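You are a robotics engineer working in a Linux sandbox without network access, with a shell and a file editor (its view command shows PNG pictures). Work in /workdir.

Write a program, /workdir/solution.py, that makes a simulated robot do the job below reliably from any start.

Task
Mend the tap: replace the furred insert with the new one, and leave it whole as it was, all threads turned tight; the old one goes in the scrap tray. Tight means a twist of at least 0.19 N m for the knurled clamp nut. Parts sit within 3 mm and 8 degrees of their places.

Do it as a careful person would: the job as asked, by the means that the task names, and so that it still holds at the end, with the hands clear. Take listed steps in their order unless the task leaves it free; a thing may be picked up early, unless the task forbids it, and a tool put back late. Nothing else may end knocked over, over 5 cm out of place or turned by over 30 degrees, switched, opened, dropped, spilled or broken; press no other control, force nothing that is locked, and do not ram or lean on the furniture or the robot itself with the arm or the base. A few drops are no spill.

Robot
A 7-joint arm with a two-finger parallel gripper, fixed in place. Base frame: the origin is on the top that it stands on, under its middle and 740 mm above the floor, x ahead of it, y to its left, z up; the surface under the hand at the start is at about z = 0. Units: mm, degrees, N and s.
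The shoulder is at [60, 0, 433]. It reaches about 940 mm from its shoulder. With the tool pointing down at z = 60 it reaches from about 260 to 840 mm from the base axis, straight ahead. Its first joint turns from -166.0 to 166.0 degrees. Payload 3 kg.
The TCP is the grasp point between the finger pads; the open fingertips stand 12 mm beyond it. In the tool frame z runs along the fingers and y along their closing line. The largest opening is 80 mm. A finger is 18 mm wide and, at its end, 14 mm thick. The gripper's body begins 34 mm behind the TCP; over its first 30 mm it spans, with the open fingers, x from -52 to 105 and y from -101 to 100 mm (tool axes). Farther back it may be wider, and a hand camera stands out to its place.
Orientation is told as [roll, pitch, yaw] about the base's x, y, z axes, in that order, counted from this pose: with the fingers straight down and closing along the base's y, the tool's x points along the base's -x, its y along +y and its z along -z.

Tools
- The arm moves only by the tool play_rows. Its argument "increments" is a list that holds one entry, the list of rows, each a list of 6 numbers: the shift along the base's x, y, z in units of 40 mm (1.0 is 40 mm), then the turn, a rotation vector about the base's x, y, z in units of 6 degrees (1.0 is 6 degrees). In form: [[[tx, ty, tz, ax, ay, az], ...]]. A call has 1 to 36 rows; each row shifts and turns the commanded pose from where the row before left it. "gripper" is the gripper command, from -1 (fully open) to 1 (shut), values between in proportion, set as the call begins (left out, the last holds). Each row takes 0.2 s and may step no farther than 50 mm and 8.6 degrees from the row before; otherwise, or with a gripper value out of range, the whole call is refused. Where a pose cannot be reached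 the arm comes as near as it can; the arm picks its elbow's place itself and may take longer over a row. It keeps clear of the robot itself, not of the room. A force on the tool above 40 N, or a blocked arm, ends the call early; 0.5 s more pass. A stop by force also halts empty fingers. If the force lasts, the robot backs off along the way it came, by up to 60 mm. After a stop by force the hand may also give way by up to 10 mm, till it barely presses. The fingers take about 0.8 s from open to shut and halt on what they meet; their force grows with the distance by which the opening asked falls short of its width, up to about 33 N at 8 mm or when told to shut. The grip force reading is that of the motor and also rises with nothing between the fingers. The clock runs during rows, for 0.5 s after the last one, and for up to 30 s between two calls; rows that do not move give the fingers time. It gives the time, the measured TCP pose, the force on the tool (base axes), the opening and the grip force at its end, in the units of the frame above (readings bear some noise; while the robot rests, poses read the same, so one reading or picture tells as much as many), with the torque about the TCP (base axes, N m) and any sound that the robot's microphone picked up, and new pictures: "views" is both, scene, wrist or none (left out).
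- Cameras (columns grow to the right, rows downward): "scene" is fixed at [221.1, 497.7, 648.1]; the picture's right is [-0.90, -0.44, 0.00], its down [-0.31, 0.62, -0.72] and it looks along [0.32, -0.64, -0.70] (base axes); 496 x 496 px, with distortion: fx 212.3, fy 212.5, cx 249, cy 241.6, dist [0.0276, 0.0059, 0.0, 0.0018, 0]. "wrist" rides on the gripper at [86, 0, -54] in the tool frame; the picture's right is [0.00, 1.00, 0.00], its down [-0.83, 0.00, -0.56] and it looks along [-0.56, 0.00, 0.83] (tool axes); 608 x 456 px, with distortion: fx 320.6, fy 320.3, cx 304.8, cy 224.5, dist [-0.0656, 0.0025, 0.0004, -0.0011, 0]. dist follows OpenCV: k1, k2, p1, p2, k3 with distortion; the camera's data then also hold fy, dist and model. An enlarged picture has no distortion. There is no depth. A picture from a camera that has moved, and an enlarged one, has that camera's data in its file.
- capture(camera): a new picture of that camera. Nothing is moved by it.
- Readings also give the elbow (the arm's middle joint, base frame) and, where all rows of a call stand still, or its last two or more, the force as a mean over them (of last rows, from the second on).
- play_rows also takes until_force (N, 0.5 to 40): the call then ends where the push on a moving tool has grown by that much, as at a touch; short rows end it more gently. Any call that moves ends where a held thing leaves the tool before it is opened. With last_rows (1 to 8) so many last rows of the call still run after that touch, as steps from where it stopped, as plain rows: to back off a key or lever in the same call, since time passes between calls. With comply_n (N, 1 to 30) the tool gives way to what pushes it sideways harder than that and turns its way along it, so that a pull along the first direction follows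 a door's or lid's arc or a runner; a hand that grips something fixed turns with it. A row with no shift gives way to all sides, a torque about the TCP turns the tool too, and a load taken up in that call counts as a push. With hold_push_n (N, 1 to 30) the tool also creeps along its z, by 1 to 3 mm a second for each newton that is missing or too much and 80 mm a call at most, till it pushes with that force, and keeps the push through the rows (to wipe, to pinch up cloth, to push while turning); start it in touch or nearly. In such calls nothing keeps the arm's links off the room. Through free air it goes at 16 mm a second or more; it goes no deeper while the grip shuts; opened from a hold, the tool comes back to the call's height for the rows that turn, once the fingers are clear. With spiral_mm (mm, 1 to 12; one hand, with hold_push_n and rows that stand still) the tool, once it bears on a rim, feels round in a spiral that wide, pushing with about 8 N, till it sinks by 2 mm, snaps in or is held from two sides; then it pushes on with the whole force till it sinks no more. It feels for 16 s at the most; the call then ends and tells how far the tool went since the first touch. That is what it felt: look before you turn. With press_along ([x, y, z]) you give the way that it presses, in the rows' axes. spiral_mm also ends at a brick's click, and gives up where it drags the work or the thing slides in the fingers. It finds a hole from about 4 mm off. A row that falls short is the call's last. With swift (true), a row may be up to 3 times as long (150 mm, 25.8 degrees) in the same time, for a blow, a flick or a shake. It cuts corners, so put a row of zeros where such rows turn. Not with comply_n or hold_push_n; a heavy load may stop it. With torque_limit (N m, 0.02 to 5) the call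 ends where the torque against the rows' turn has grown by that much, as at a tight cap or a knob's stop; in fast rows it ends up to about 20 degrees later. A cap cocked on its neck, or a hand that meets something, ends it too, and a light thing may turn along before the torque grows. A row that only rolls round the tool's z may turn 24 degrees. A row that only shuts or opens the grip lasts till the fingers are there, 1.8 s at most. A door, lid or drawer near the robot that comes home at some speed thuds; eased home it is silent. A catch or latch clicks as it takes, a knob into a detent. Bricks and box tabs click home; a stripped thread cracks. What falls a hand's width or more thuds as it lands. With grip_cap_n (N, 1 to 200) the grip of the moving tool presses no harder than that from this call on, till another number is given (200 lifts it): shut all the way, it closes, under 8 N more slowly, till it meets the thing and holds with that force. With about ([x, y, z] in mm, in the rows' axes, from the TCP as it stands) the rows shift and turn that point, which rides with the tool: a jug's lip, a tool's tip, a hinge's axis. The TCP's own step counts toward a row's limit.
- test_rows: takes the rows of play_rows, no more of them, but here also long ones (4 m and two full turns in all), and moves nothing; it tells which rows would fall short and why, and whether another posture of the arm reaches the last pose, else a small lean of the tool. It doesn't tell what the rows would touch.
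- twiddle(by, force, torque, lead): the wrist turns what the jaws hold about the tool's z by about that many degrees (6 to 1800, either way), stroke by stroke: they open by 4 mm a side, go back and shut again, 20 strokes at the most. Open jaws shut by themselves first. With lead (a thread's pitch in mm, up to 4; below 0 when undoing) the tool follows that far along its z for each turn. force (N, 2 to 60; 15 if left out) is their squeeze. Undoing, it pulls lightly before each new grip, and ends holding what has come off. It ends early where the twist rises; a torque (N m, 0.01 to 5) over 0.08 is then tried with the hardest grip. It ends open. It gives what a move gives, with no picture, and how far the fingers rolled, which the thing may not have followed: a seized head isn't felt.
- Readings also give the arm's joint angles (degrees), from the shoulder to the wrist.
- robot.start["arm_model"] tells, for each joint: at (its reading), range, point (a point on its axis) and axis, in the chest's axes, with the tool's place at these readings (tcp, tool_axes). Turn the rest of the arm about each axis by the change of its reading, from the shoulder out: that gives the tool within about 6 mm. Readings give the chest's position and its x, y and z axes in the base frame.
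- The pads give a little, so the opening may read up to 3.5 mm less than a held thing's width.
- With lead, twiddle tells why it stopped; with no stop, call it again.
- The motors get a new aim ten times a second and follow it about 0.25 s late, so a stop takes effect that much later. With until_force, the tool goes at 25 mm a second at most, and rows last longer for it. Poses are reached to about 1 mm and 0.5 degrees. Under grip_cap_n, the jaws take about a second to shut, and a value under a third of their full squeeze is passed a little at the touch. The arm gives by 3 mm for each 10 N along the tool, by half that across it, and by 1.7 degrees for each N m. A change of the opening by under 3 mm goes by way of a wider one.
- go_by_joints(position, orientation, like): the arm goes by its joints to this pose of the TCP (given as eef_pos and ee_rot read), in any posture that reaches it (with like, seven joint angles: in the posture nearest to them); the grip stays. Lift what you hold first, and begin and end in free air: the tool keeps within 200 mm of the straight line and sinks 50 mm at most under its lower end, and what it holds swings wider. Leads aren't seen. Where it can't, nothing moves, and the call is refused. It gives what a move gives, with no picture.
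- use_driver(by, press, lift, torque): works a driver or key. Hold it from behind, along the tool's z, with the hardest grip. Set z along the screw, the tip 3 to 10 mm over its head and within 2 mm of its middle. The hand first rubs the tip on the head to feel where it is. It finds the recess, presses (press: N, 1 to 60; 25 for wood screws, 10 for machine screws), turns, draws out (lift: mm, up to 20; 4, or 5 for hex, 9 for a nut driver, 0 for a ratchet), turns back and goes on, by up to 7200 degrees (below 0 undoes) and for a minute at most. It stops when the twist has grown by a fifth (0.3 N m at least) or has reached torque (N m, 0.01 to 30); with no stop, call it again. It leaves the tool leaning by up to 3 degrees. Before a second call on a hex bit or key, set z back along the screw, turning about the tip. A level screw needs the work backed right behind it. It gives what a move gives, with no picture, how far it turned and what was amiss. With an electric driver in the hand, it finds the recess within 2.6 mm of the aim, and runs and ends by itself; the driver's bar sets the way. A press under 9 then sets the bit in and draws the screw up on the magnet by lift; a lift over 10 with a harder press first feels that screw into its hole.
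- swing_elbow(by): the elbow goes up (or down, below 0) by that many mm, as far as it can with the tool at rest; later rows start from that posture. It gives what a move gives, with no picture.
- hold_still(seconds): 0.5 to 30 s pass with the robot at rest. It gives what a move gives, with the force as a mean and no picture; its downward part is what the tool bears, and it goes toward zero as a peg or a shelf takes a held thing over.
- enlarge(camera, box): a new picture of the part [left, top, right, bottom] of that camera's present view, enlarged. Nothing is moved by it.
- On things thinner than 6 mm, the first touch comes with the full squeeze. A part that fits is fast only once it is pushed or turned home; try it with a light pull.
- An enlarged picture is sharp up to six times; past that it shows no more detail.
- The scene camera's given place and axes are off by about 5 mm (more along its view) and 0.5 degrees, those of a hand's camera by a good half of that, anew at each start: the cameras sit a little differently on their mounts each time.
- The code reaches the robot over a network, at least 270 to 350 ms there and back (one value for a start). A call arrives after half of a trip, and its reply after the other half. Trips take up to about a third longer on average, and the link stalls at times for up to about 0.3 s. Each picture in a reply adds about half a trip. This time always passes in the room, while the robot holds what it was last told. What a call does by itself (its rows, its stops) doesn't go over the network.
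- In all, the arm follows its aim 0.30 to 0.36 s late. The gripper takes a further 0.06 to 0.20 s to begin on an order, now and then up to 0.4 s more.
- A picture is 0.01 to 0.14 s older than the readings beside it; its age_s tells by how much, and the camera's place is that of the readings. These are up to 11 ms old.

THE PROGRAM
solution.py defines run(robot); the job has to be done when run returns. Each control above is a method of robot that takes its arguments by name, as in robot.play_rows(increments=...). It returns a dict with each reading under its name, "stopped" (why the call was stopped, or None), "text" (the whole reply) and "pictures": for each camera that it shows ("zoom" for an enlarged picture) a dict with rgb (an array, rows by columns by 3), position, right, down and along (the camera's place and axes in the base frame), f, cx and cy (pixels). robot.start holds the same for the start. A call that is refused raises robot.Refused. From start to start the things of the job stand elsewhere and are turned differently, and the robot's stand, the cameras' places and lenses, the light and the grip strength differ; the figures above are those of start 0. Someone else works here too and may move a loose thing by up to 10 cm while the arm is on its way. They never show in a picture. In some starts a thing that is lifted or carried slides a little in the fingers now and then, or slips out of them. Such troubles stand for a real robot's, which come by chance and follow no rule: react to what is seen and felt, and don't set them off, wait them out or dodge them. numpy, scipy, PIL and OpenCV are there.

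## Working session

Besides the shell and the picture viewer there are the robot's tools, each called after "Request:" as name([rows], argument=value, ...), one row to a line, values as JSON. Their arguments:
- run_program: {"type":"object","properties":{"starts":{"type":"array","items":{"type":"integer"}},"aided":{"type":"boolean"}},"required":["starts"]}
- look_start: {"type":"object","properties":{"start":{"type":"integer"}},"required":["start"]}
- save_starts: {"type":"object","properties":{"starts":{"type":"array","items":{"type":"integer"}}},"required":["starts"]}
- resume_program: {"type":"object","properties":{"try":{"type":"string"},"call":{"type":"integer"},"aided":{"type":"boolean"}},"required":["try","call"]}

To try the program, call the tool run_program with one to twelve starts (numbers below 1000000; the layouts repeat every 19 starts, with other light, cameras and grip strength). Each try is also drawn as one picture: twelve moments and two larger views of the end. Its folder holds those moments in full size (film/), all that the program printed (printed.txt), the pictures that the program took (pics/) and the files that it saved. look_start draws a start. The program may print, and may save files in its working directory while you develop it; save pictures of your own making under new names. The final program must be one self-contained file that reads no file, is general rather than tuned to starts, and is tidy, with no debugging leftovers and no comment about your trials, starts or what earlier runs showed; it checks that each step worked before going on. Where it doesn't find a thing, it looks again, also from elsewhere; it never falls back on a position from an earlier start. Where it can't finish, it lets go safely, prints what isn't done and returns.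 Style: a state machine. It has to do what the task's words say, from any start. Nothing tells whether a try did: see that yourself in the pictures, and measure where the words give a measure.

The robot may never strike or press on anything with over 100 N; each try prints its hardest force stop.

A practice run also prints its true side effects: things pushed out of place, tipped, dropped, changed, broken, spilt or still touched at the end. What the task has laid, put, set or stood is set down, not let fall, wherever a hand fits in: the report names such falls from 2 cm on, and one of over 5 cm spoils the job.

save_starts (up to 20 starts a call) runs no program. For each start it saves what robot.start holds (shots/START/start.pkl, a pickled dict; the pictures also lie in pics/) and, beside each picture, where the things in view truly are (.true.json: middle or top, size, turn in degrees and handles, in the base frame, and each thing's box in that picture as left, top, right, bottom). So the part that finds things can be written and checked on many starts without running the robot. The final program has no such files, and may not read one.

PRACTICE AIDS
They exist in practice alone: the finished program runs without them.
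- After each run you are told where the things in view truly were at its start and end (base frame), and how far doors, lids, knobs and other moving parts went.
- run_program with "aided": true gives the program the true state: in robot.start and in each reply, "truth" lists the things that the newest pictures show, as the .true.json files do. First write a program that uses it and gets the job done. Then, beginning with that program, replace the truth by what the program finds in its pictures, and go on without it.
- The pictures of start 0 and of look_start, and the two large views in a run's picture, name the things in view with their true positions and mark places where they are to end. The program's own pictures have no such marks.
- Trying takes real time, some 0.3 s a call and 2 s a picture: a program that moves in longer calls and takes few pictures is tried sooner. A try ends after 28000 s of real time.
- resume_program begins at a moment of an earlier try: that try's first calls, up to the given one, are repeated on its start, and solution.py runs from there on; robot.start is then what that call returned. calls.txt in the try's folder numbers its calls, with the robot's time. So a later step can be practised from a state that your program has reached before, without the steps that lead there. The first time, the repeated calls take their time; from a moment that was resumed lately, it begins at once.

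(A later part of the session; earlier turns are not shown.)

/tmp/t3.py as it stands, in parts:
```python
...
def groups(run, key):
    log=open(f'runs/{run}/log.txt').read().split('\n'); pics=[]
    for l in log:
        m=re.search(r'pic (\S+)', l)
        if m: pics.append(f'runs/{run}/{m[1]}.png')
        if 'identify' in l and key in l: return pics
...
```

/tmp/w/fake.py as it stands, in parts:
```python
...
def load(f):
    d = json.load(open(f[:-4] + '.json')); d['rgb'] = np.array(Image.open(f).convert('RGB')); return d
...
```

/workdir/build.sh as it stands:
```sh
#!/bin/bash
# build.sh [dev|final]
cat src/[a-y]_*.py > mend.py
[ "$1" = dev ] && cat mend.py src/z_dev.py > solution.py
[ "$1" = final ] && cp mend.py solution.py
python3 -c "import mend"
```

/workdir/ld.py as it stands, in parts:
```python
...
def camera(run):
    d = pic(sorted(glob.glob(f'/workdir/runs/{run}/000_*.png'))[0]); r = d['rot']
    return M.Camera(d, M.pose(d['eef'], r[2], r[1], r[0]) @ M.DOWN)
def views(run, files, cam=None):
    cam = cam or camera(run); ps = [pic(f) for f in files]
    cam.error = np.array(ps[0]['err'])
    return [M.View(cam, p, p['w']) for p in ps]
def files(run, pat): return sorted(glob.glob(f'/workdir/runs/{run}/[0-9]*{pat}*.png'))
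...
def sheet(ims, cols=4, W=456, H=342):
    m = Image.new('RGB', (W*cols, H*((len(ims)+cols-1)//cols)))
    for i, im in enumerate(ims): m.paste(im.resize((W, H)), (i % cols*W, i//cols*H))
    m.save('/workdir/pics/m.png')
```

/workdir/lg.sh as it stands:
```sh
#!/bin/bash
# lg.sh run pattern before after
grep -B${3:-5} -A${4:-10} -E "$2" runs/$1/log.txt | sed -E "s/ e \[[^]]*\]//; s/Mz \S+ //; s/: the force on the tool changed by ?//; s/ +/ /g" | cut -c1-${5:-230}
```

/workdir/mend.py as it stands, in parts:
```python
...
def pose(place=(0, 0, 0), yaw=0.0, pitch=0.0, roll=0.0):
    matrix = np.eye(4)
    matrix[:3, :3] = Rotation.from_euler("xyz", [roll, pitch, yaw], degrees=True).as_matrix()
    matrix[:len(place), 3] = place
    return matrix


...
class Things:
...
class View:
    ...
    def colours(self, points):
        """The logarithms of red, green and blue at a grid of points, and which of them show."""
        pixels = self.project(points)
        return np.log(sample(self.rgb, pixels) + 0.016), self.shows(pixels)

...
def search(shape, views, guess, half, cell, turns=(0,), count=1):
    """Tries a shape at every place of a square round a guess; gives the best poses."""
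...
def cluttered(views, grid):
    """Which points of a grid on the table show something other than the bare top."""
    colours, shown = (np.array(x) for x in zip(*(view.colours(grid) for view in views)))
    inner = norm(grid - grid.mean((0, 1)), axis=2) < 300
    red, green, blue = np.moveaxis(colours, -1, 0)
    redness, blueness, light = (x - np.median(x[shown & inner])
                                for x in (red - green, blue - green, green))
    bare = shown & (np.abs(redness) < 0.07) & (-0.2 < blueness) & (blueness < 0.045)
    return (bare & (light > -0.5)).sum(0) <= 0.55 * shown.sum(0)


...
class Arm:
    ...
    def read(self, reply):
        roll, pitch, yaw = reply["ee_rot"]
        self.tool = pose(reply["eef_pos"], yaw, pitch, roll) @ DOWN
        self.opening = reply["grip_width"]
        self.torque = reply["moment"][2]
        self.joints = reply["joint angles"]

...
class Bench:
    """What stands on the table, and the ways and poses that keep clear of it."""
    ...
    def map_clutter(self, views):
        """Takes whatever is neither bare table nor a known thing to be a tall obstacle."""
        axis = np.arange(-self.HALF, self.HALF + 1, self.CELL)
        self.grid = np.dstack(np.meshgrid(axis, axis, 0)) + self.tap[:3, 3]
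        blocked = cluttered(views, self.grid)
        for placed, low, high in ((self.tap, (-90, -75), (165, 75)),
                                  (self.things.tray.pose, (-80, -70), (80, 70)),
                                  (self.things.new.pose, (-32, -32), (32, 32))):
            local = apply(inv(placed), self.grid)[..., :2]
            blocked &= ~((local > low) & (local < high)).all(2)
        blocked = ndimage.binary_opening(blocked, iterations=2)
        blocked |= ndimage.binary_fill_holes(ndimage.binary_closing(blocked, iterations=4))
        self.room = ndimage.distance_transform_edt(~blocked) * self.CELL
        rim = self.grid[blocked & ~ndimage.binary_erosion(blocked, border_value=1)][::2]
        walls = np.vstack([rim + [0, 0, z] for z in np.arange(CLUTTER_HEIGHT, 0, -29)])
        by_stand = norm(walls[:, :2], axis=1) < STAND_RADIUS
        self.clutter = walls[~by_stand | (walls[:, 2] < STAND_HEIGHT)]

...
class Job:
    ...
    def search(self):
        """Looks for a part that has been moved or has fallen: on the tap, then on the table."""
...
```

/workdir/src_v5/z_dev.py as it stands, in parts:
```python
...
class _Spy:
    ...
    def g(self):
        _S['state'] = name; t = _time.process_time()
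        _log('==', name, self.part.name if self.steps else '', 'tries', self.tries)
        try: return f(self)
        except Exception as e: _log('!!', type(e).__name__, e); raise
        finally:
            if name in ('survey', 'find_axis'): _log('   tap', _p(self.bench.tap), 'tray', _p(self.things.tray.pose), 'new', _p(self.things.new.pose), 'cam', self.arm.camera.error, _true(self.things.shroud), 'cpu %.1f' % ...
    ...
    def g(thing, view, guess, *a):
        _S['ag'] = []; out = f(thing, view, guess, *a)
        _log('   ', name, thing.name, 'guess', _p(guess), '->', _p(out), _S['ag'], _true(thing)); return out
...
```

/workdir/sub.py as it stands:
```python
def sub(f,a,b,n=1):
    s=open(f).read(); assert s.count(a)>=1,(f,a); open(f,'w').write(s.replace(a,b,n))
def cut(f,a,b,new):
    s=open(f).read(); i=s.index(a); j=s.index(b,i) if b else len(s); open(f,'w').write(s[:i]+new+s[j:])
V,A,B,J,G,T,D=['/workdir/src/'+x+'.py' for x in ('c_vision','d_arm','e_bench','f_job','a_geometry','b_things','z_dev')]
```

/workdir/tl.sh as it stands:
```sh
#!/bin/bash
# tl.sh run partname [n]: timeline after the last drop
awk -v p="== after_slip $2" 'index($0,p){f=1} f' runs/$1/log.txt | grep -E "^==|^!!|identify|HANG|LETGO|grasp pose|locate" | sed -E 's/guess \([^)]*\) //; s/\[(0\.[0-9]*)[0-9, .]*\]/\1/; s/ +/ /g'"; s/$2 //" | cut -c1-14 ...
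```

```bash
cd /workdir; echo == 6; ./tl.sh 045_start6 "heat stop ring" 8; ./lg.sh 045_start6 "met something" 3 0 220 | head -9; echo == 4; ./tl.sh 045_start4 "heat stop ring" 16; echo == 9;  ./tl.sh 045_start9 "heat stop ring" 20; ./tl.sh 045_start9 shroud 16;
```

```text
== 6
== after_slip tries 1
 identify -> None 0.32 TRUE [526.0, -482.0, 4.0] y135.0 t0
 identify -> (526.3 -482.5 0.0 y0.0 t0.0) 0.6 TRUE [526.0, -482.0, 4.0] y135.0 t0
 grasp pose (526.3 -482.5 13.5 y120.0 t0.0) twist 166 room 0
!! Setback the hand met something on its way to the heat stop ring
 grasp pose (526.3 -482.5 13.5 y120.0 t0.0) twist 166 room 0
 locate -> (525.4 -482.6 0.0 y0.0 t0.0) 0.94 TRUE [526.0, -482.0, 4.0] y135.0 t0
 grasp pose (525.4 -482.6 13.5 y120.0 t0.0) twist 166 room -0
88 n6 {'gripper': -0.44} t 155.6 p [526.7, -482.6, 55.8] r [-0.1, 0.1, 120.0] F [0.0, 0.2, -0.5] w 57.9 f 0.1 j -55 56 10 92 -15 33 -157 
89 n5 t 157.6 p [526.5, -482.5, 39.9] r [-0.1, 0.1, 120.0] F [-0.3, 0.7, -0.7] w 57.9 f 0.1 j -55 59 10 90 -15 32 -157 
90 n8 {'until_f': 10} t 160.3 p [531.0, -487.0, 23.4] r [-0.2, 0.8, 120.0] F [-0.1, 0.3, 0.0] w 57.9 f 0.1 j -55 62 9 87 -16 31 -157 STOP stopped in row 8: the arm was blocked (hand on som ['the wrist leant on something,
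!! Setback the hand met something on its way to the heat stop ring
--
96 n8 {'gripper': -0.44} t 170.5 p [523.7, -482.8, 54.7] r [0.1, -0.3, 120.0] F [-0.6, -0.9, 0.0] w 57.8 f 0.0 j -56 57 11 92 -16 34 -156 ['hardest press of base, trunk or arm so far: 44 N', 'stops so far: 1']
97 n5 t 172.5 p [524.8, -482.6, 39.7] r [0.1, -0.3, 120.0] F [-0.2, -0.1, -0.1] w 57.8 f 0.1 j -56 59 10 90 -17 33 -156 ['hardest press of base, trunk or arm so far: 44 N', 'stops so far: 1']
98 n8 {'until_f': 10} t 175.2 p [528.7, -484.9, 23.2] r [-0.1, 0.5, 120.0] F [0.0, -0.2, -1.1] w 57.8 f 0.0 j -55 62 10 88 -17 32 -156 STOP stopped in row 8: the arm was blocked (hand on som ['the wrist leant on somethin
!! HemmedIn the hand met something on its way to the heat stop ring
== 4
== after_slip tries 1
 identify -> None 0.28 TRUE [361.0, -465.0, 12.0] y-4.0 t180
 identify -> (361.2 -463.9 6.1 y-0.0 t0.0) 0.46 TRUE [361.0, -465.0, 12.0] y-4.0 t180
 grasp pose (361.2 -463.9 19.6 y45.0 t28.0) twist 102 room -6
!! Setback the hand met something on its way to the heat stop ring
 grasp pose (361.2 -463.9 19.6 y45.0 t28.0) twist 102 room -6
 locate -> (362.2 -463.1 6.1 y-0.0 t0.0) 0.73 TRUE [361.0, -465.0, 12.0] y-4.0 t180
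!! HemmedIn the hand has no room at the heat stop ring
== shove tries 3
 identify -> None 0.28 TRUE [364.0, -447.0, 12.0] y-20.0 t180
 identify -> (363.2 -446.7 8.5 y-0.0 t0.0) 0.5 TRUE [364.0, -447.0, 12.0] y-20.0 t180
!! HemmedIn the hand has no room at the heat stop ring
== shove tries 4
 identify -> None 0.28 TRUE [358.0, -421.0, 12.0] y-22.0 t180
 identify -> None 0.21 TRUE [358.0, -421.0, 12.0] y-22.0 t180
 identify -> None 0.23 TRUE [358.0, -421.0, 12.0] y-22.0 t180
== 9
== after_slip tries 1
 identify -> None 0.33 TRUE [206.0, 472.0, 4.0] y45.0 t180
 identify -> (206.8 470.8 0.0 y0.0 t0.0) 0.67 TRUE [206.0, 472.0, 4.0] y45.0 t180
 grasp pose (206.8 470.8 13.5 y0.0 t28.0) twist -73 room 11
!! Setback the hand met something on its way
 grasp pose (206.8 470.8 13.5 y0.0 t28.0) twist -73 room 11
 locate -> (206.2 471.0 0.0 y0.0 t0.0) 0.75 TRUE [206.0, 472.0, 4.0] y45.0 t180
 grasp pose (206.2 471.0 13.5 y0.0 t28.0) twist -73 room 11
!! Setback the hand met something on its way
 grasp pose (206.2 471.0 13.5 y0.0 t28.0) twist -73 room 11
 locate -> (206.4 471.1 0.0 y0.0 t0.0) 0.73 TRUE [206.0, 472.0, 4.0] y45.0 t180
 grasp pose (206.4 471.1 13.5 y0.0 t28.0) twist -73 room 11
!! Setback the hand met something on its way to the heat stop ring
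 grasp pose (206.4 471.1 13.5 y0.0 t28.0) twist -73 room 11
 locate -> (206.5 471.3 0.0 y0.0 t0.0) 0.95 TRUE [206.0, 472.0, 4.0] y45.0 t180
 grasp pose (206.5 471.3 13.5 y0.0 t28.0) twist -73 room 12
!! HemmedIn the hand met something on its way to the heat stop ring
== shove tries 5
 identify -> (65.1 372.3 0.0 y-0.0 t0.0) 0.81 TRUE [65.0, 373.0, 4.0] y65.0 t180
 grasp pose (65.1 372.3 13.5 y90.0 t0.0) twist 1 room 49
== after_slip tries 1
 identify -> None 0.41 TRUE [162.0, 314.0, 33.0] y-111.0 t180
 identify -> (161.7 313.5 65.5 y180.0 t180.0) 0.84 TRUE [162.0, 314.0, 33.0] y-111.0 t180
 grasp pose (158.6 313.5 55.2 y0.0 t27.0) twist -73 room 32
!! OutOfReach a pose was out of reach
 identify -> (161.7 313.5 65.5 y180.0 t180.0) 0.86 TRUE [162.0, 314.0, 33.0] y-111.0 t180
 grasp pose (158.5 313.5 55.2 y0.0 t27.0) twist -73 room 32
!! OutOfReach a pose was out of reach
 identify -> (161.8 313.6 65.5 y-180.0 t180.0) 0.88 TRUE [162.0, 314.0, 33.0] y-111.0 t180
 grasp pose (158.6 313.6 55.2 y0.0 t27.0) twist -73 room 32
!! OutOfReach a pose was out of reach
 identify -> (161.7 313.6 65.5 y180.0 t180.0) 0.83 TRUE [162.0, 314.0, 33.0] y-111.0 t180
 grasp pose (158.5 313.6 55.2 y0.0 t27.0) twist -73 room 32
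!! OutOfReach a pose was out of reach
 identify -> (161.5 313.4 65.5 y180.0 t180.0) 0.87 TRUE [162.0, 314.0, 33.0] y-111.0 t180
 grasp pose (158.3 313.4 55.2 y0.0 t27.0) twist -73 room 32
```

```bash
cd /workdir; ./lg.sh 045_start9 "met something|OutOfReach" 2 0 330 | head -24; grep -h "hand on som" runs/045_start6/log.txt | head -1 | cut -c130-520; grep "tap (" runs/045_start6/log.txt | cut -c1-100
```

```text
89 n36 {'until_f': 8, 'gripper': -0.44} t 162.6 p [205.9, 469.8, 217.1] r [0.2, -28.0, -0.3] F [0.9, 0.3, -0.4] w 58.0 f 0.1 j 106 15 -29 140 -45 29 119 
90 n6 {'until_f': 8, 'gripper': -0.44} t 170.0 p [205.2, 471.7, 65.1] r [0.3, -27.9, -0.4] F [-0.6, -0.7, 0.1] w 58.0 f 0.0 j 117 47 -36 134 -22 6 113 STOP stopped in row 6
!! Setback the hand met something on its way
--
 grasp pose (206.2 471.0 13.5 y0.0 t28.0) twist -73 room 11
98 n4 {'until_f': 8, 'gripper': -0.44} t 205.4 p [207.0, 470.5, 59.7] r [0.6, -28.0, -0.3] F [0.3, 0.1, -0.6] w 58.2 f 0.1 j 118 48 -37 134 -19 5 110 STOP stopped in row 4
!! Setback the hand met something on its way
--
107 n5 t 242.5 p [206.5, 470.8, 41.7] r [0.8, -27.5, -0.6] F [2.1, -0.9, 5.0] w 58.2 f 0.1 j 118 52 -35 132 -10 3 105 
108 n8 {'until_f': 10} t 243.9 p [206.1, 470.9, 38.8] r [0.2, -27.6, -0.2] F [-0.1, 0.4, -0.5] w 58.2 f 0.1 j 119 53 -35 132 -5 4 101 STOP stopped in row 3
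!! Setback the hand met something on its way to the heat stop ring
--
117 n5 t 281.1 p [205.6, 472.0, 40.4] r [0.0, -27.8, 0.0] F [0.1, -0.1, -0.1] w 57.8 f 0.0 j 118 52 -35 132 -9 4 104 
118 n8 {'until_f': 10} t 282.6 p [205.4, 472.5, 36.8] r [0.0, -27.8, 0.0] F [-0.4, 0.5, 0.4] w 57.8 f 0.0 j 119 53 -35 132 -5 4 100 STOP stopped in row 4
!! HemmedIn the hand met something on its way to the heat stop ring
--
205 n5 t 479.3 p [158.6, 314.1, 81.5] r [0.0, -27.0, -0.1] F [-0.3, -0.4, 0.3] w 79.8 f 0.1 j -42 -43 136 162 -11 -10 112 
206 n8 {'until_f': 10} t 481.0 p [158.2, 313.0, 73.7] r [0.0, -27.0, 0.0] F [0.0, -0.1, 0.0] w 79.8 f 0.0 j -43 -44 137 162 -11 -11 112 ["out of reach, approached as far as the arm can: row 4 (row 4: the arm would meet the robot's body; short by 3.0 mm and 0.0 degrees)"]
!! OutOfReach a pose was out of reach
--
233 n3 t 535.1 p [158.5, 313.2, 81.6] r [0.0, -27.0, -0.2] F [0.0, -0.8, 0.2] w 79.8 f 0.0 j -43 -42 139 162 1 -10 102 
234 n8 {'until_f': 10} t 536.9 p [158.4, 313.3, 72.7] r [0.1, -27.0, -0.2] F [-0.4, -0.4, 0.6] w 79.8 f 0.2 j -44 -44 141 162 1 -11 103 ["out of reach, approached as far as the arm can: row 4 (row 4: the arm would meet the robot's body; short by 3.0 mm and 0.0 degrees)"]
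!! OutOfReach a pose was out of reach
--
f 0.1 j -55 62 9 87 -16 31 -157 STOP stopped in row 8: the arm was blocked (hand on som ['the wrist leant on something, up to 45 N', 'hardest press of base, trunk or arm so far: 44 N', 'stops so far: 1']
   tap (454.1 -423.5 0.0 y135.1 t0.0) tray (213.3 -224.9 0.0 y134.9 t0.0) new (430.9 -175.2 0.0 y50.
```

```bash
cd /workdir; grep -hE "^(90|108) " runs/045_start9/log.txt | cut -c150-420; sed -n 85,100p runs/045_start9/calls.txt | cut -c1-200 | head -3; grep -c " test " runs/045_start9/log.txt; echo == 1; ./tl.sh 045_start1 shroud 20;  echo == 0; ./tl.sh 045_start0 "clamp nut" 20; echo == 10;  ./tl.sh 045_start10 shroud 7; echo == 5; ./lg.sh 045_start5 "passed it" 0 0 200 | grep -v '^!!\|^--'
```

```text
.0 j 117 47 -36 134 -22 6 113 STOP stopped in row 6: the force on the tool changed by 
32 -5 4 101 STOP stopped in row 3: the force on the tool changed by 
85 148.6 s enlarge
86 151.3 s play_rows
87 151.6 s enlarge
12
== 1
== after_slip tries 1
 identify -> None 0.38 TRUE [388.0, -304.0, 28.0] y-145.0 t90
 identify -> (406.3 -330.7 28.0 y125.3 t90.0) 0.53 TRUE [388.0, -304.0, 28.0] y-145.0 t90
!! HemmedIn the hand has no room at the shroud
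== shove tries 2
 identify -> (378.5 -325.8 28.0 y136.3 t90.0) 0.52 TRUE [355.0, -303.0, 28.0] y-133.0 t90
!! HemmedIn the hand has no room at the shroud
== shove tries 3
 identify -> (356.9 -297.5 28.0 y169.8 t90.0) 0.51 TRUE [325.0, -291.0, 28.0] y-100.0 t90
!! HemmedIn the hand has no room at the shroud
== shove tries 4
 identify -> (218.8 -319.1 27.5 y-130.8 t88.1) 0.51 TRUE [198.0, -343.0, 28.0] y-41.0 t90
 grasp pose (189.6 -352.0 36.0 y-131.6 t0.0) twist -62 room 11
== regrasp tries 4
 identify -> (375.8 -673.4 28.0 y95.8 t90.0) 0.58 TRUE [373.0, -641.0, 27.0] y-174.0 t90
 grasp pose (371.4 -629.7 35.0 y95.8 t0.0) twist 159 room 37
== regrasp tries 5
 identify -> (375.9 -672.4 28.0 y95.7 t90.0) 0.51 TRUE [373.0, -640.0, 27.0] y-174.0 t90
 grasp pose (371.5 -628.6 35.0 y95.7 t0.0) twist 159 room 36
== regrasp tries 6
== 0
== after_slip tries 1
 identify -> None 0.27 TRUE [374.0, 371.0, 28.0] y-179.0 t180
 identify -> (374.6 370.6 55.5 y180.0 t180.0) 0.78 TRUE [374.0, 371.0, 28.0] y-179.0 t180
 grasp pose (371.4 370.6 47.2 y0.0 t27.0) twist -50 room 9
!! Setback the hand met something on its way to the clamp nut
 identify -> (374.4 370.4 55.5 y-180.0 t180.0) 0.78 TRUE [374.0, 371.0, 28.0] y-179.0 t180
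 grasp pose (371.2 370.4 47.2 y0.0 t27.0) twist -50 room 9
!! HemmedIn the hand met something on its way to the clamp nut
== shove tries 3
 identify -> (362.5 368.9 55.5 y180.0 t180.0) 0.84 TRUE [362.0, 369.0, 28.0] y-171.0 t180
!! HemmedIn the hand has no room at the clamp nut
== shove tries 4
 identify -> (337.2 361.9 55.5 y-180.0 t180.0) 0.82 TRUE [337.0, 362.0, 28.0] y-150.0 t180
 grasp pose (339.9 363.5 47.2 y-150.0 t27.0) twist 158 room 10
== regrasp tries 4
 identify -> (237.2 379.0 24.0 y-29.1 t90.0) 0.76 TRUE [261.0, 366.0, 24.0] y61.0 t90
 grasp pose (268.6 361.5 31.0 y150.9 t0.0) twist 91 room 3
== regrasp tries 5
 identify -> (580.1 125.4 24.0 y-27.0 t90.0) 0.78 TRUE [604.0, 113.0, 24.0] y62.0 t90
 grasp pose (615.0 107.6 30.2 y153.0 t27.0) twist 142 room 25
== 10
== after_slip tries 1
 identify -> None 0.44 TRUE [689.0, 212.0, 35.0] y-39.0 t91
 identify -> (667.4 188.9 36.3 y-135.2 t90.6) 0.54 TRUE [689.0, 212.0, 35.0] y-39.0 t91
!! HemmedIn the hand has no room at the shroud
== shove tries 2
 identify -> None 0.41 TRUE [684.0, 238.0, 35.0] y89.0 t109
 identify -> None 0.48 TRUE [684.0, 238.0, 35.0] y89.0 t109
== 5
114 n22 {'gripper': -0.44} t 226.3 p [242.5, 577.0, 82.1] r [0.6, -33.5, 164.8] F [0.6, -0.7, 2.3] w 58.0 f 0.2 j 30 58 37 105 1 36 -110 STOP stopped in row 22: the force on the tool passed it ['stops
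495 n12 {'gripper': -1.0} t 1011.3 p [-165.3, 753.0, 291.1] r [0.2, 0.9, -73.6] F [0.8, -5.2, -0.4] w 79.9 f 0.0 j 100 55 13 55 -11 70 -176 STOP stopped in row 12: the force on the tool passed it ['st
574 n12 {'gripper': -1.0} t 1154.4 p [-169.9, 747.8, 335.2] r [-0.1, 0.5, -72.9] F [3.7, -9.8, 1.4] w 79.9 f 0.0 j 98 53 17 53 -14 75 -175 STOP stopped in row 11: the force on the tool passed it ['sto
653 n12 {'gripper': -1.0} t 1300.3 p [-166.8, 751.0, 297.1] r [-0.2, 0.5, -73.3] F [1.8, -6.4, -0.5] w 79.9 f 0.0 j 103 54 7 55 -6 71 -178 STOP stopped in row 12: the force on the tool passed it ['sto
732 n12 {'gripper': -1.0} t 1444.8 p [-169.8, 747.8, 328.3] r [-0.1, 0.8, -72.9] F [2.6, -5.7, 1.1] w 79.9 f 0.1 j 98 53 18 54 -15 74 -175 STOP stopped in row 11: the force on the tool passed it ['sto
811 n12 {'gripper': -1.0} t 1590.9 p [-167.2, 748.9, 325.4] r [0.1, 0.0, -72.9] F [-0.7, 0.7, 0.1] w 79.9 f 0.0 j 106 53 2 52 -2 74 -180 STOP stopped in row 11: the force on the tool passed it ['stops
```

```bash
cd /workdir; ./lg.sh 045_start5 "^114 " 5 0 200 | grep -v pic; ./tl.sh 045_start5 cartridge 8; python3 - <<'E'
from ld import *
run='045_start5'
B=pickle.load(open('/tmp/w/benches.pkl','rb'))
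ims=[Image.open(f) for f in files(run,'survey')[:8]]+[Image.open(f) for f in sorted(glob.glob(f'runs/{run}/film/*.png'))[7:10]]
r=B[5]['room']; g=B[5]['grid']
im=Image.fromarray(np.dstack([(r>0)*120+(r>=135)*120]*3).astype(np.uint8)); d=ImageDraw.Draw(im)
for p,c in (((-167,750),'red'),((143,536),'blue'),((0,0),'green')):
    x,y=(np.array(p)-g[0,0,:2])/5; d.ellipse([x-3,y-3,x+3,y+3],fill=c)
sheet(ims+[im.transpose(Image.FLIP_TOP_BOTTOM)])
E
```

```text
111 n7 t 219.7 p [237.3, 580.1, 231.1] r [0.0, 0.1, -107.0] F [-0.1, 0.3, -0.1] w 79.7 f 0.1 j 31 35 45 113 -35 46 -158 
 identify heat stop ring guess (240.4 578.4 0.0 y0.0 t0.0) -> (240.0 578.0 8.1 y0.0 t5.1) [0.7, 0.31, 0.23, 0.22, 0.19, 0.18] TRUE [240.0, 578.0, 12.0] y48.0 t0
== grasp heat stop ring tries 2
 grasp pose (241.2 577.8 21.6 y164.7 t33.1) twist 92 room 0
114 n22 {'gripper': -0.44} t 226.3 p [242.5, 577.0, 82.1] r [0.6, -33.5, 164.8] F [0.6, -0.7, 2.3] w 58.0 f 0.2 j 30 58 37 105 1 36 -110 STOP stopped in row 22: the force on the tool passed it ['stops
== after_slip tries 1
 identify -> None 0.12 TRUE [-191.0, 800.0, 18.0] y154.0 t90
 identify -> None 0.19 TRUE [-191.0, 800.0, 18.0] y154.0 t90
 identify -> None 0.14 TRUE [-191.0, 800.0, 18.0] y154.0 t90
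 identify -> None 0.15 TRUE [-191.0, 800.0, 18.0] y154.0 t90
 identify -> None 0.16 TRUE [-191.0, 800.0, 18.0] y154.0 t90
!! Setback stopped in row 12: the force on the tool passed its limit at 43 N (the readings are from after the stop); the commanded pose is n
 grasp pose (132.4 633.3 185.7 y105.2 t0.1) twist 22 room 96
```

View /workdir/pics/m.png

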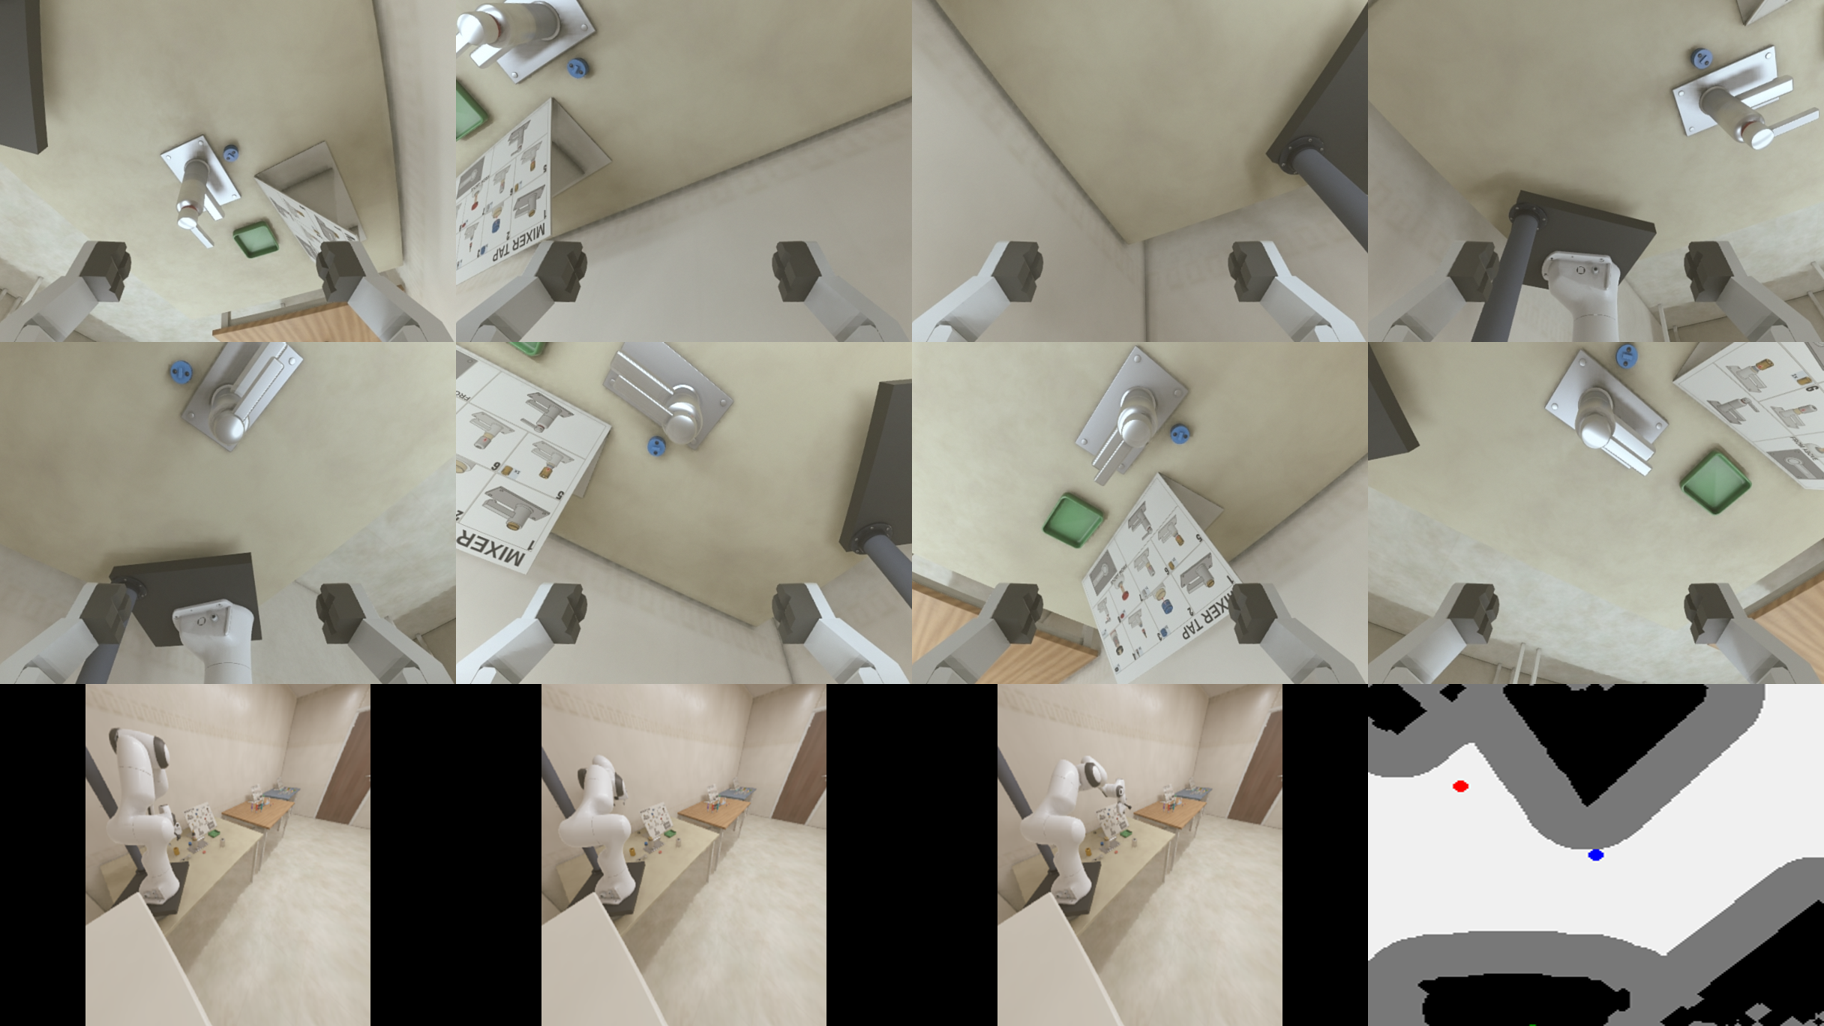

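```bash
cd /workdir; cat > /tmp/w/mos.py <<'E'
from ld import *
import sys,re
ims=[]
for run in sys.argv[1:]:
    m=re.search(r'tap \((.*?)\) tray \((.*?)\) new \((.*?)\) cam \[(.*?)\]',open(f'runs/{run}/log.txt').read())
    P=[[float(x.lstrip('yt')) for x in g.split()] for g in m.groups()[:3]]
    T=M.Things(); B=M.Bench(T); B.tap,T.tray.pose,T.new.pose=[M.pose(p[:3],p[3]) for p in P]
    V=views(run,files(run,'survey')[:8]); V[0].camera.error=np.array([float(x) for x in m.group(4).split()])
    B.map_clutter(V)
    c,s=(np.array(x) for x in zip(*(v.colours(B.grid) for v in V)))
    mean=(np.exp(c)*s[...,None]).sum(0)/np.maximum(s.sum(0),1)[...,None]
    im=np.clip((mean-np.median(mean,(0,1)))*3+0.5,0,1)
    im=cv2.resize((im*255).astype(np.uint8),None,fx=2,fy=2)
    for lv,col in ((0,(255,0,0)),(135,(0,0,255))):
        cs,_=cv2.findContours(cv2.resize((B.room>lv).astype(np.uint8),None,fx=2,fy=2),cv2.RETR_LIST,cv2.CHAIN_APPROX_NONE); cv2.drawContours(im,cs,-1,col,1)
    im=Image.fromarray(im[::-1]); ImageDraw.Draw(im).text((5,5),run,fill='yellow'); ims.append(im)
sheet(ims,5,380,380)
E
python3 - 045_start{0,1,2,3,4,5,6,7,8,9,10,11} 033_start{69,70,71,72,73,74,75} 038_start81 < /tmp/w/mos.py
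```

```text
(no output)
```

View /workdir/pics/m.png

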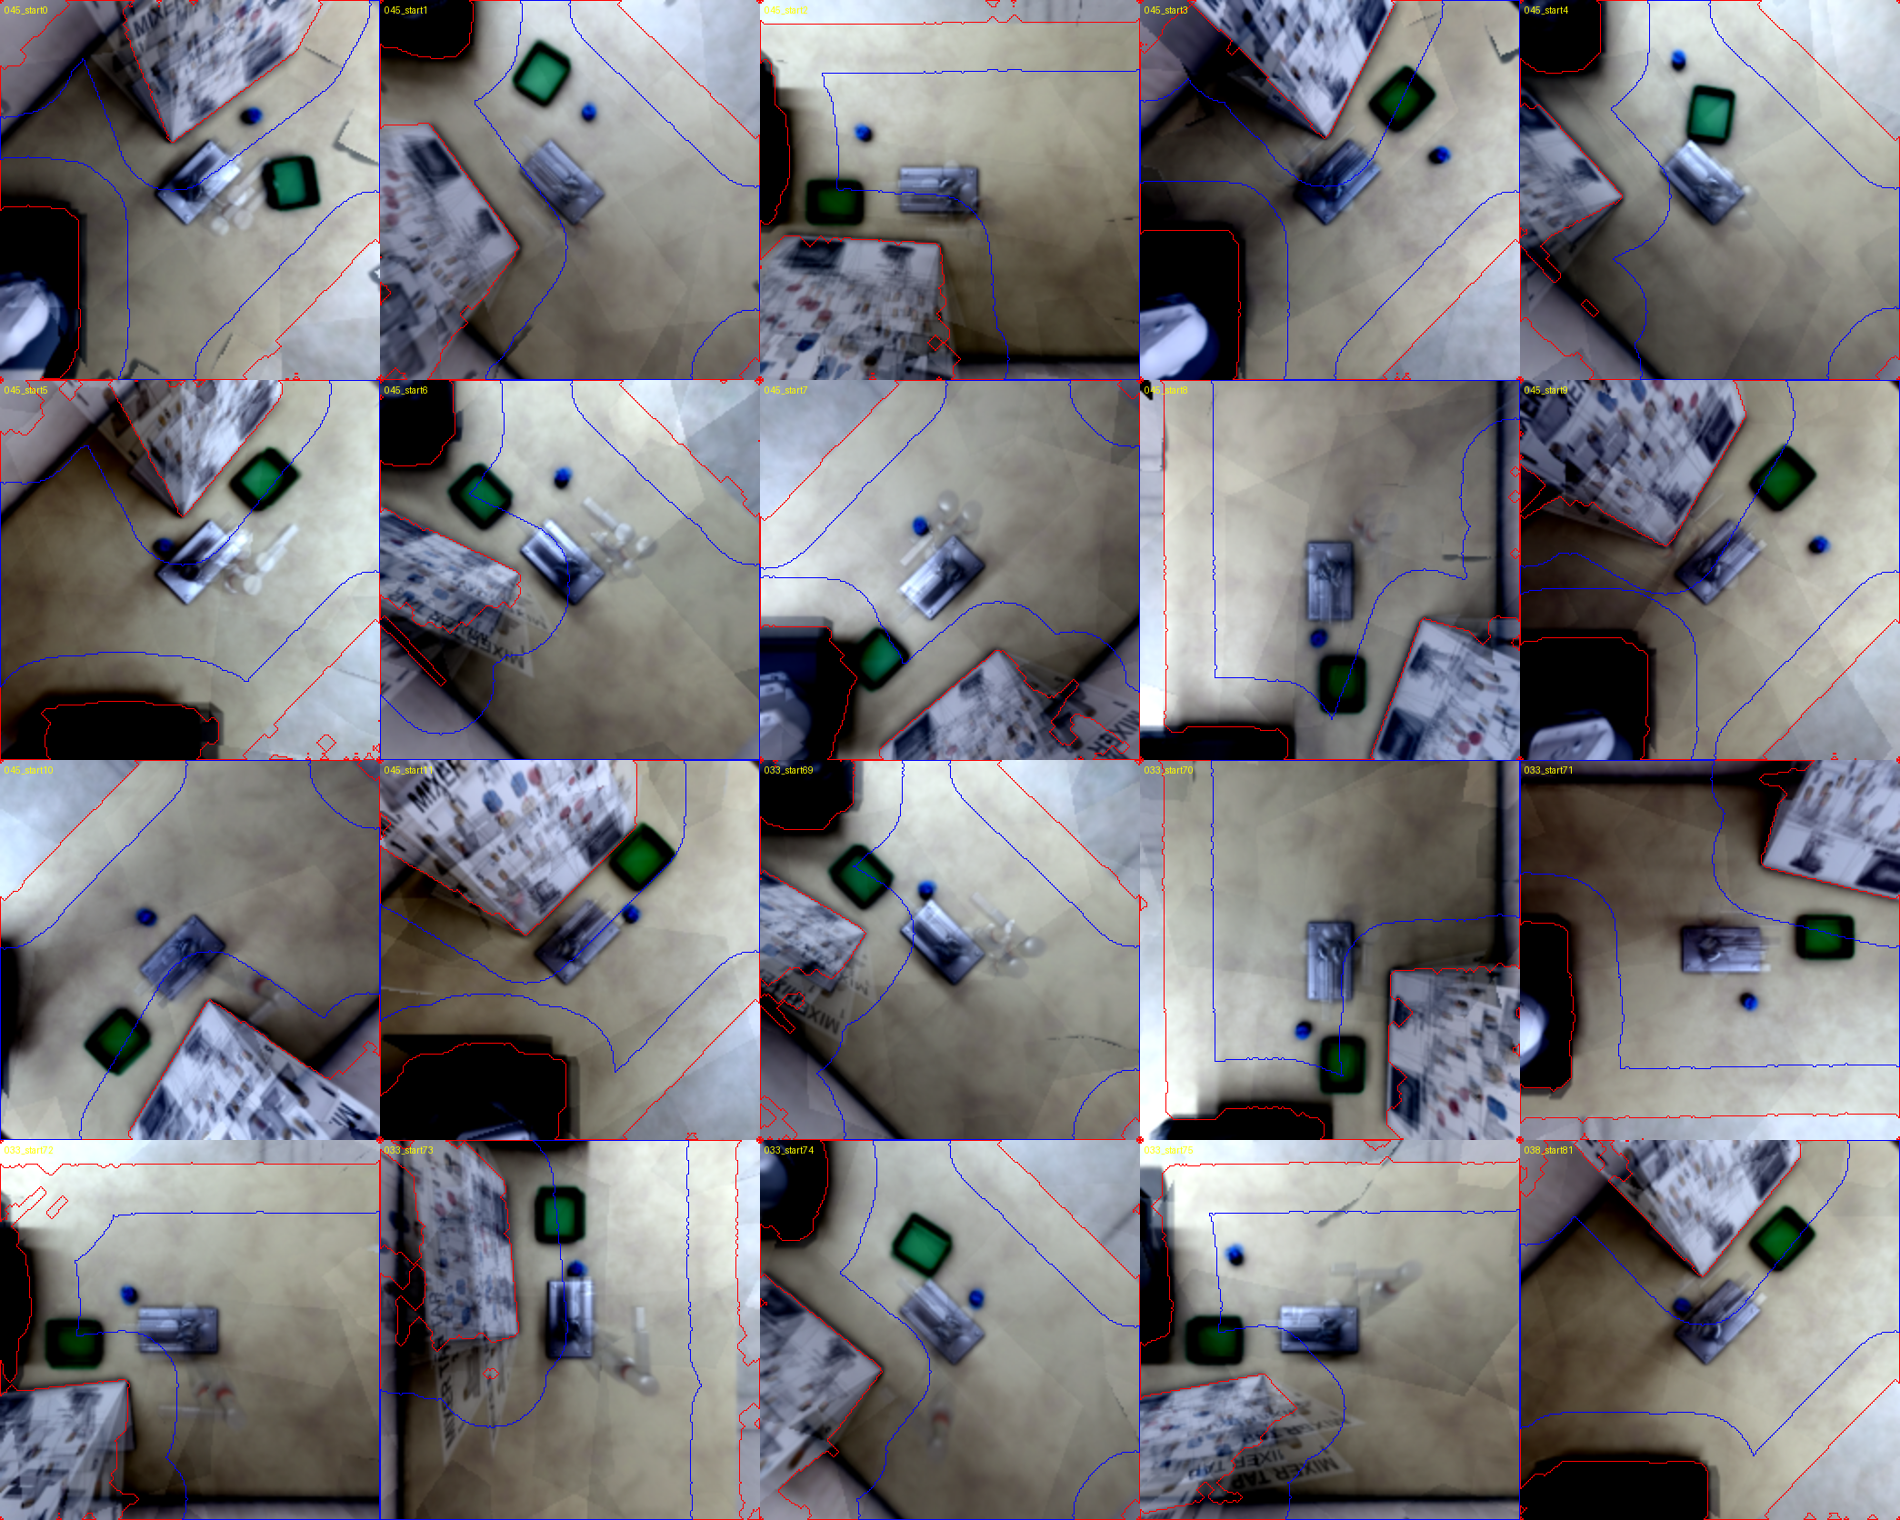

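```bash
cd /workdir; python3 - <<'E'
from sub import *
sub(V,'''    return (bare & (light > -0.5)).sum(0) <= 0.55 * shown.sum(0)
''','''    other = (bare & (light > -0.5)).sum(0) <= 0.55 * shown.sum(0)
    groove = shown & (ndimage.grey_closing(light, (1, 11, 11)) - light > 0.09)
    seam = groove.sum(0) > 0.6 * shown.sum(0)   # where the top meets a wall
    return other | ndimage.binary_dilation(seam, iterations=2)
''')
sub(B,'''        blocked |= ndimage.binary_fill_holes(ndimage.binary_closing(blocked, iterations=4))
''','''        fields, _ = ndimage.label(~(blocked | ndimage.binary_closing(blocked, iterations=4)))
        blocked = fields != fields[len(axis) // 2, len(axis) // 2]
''')
E
./build.sh dev; python3 - 045_start{0,1,2,3,4,5,6,7,8,9,10,11} 033_start{69,70,71,72,73,74,75} 038_start81 < /tmp/w/mos.py
```

```text
(no output)
```

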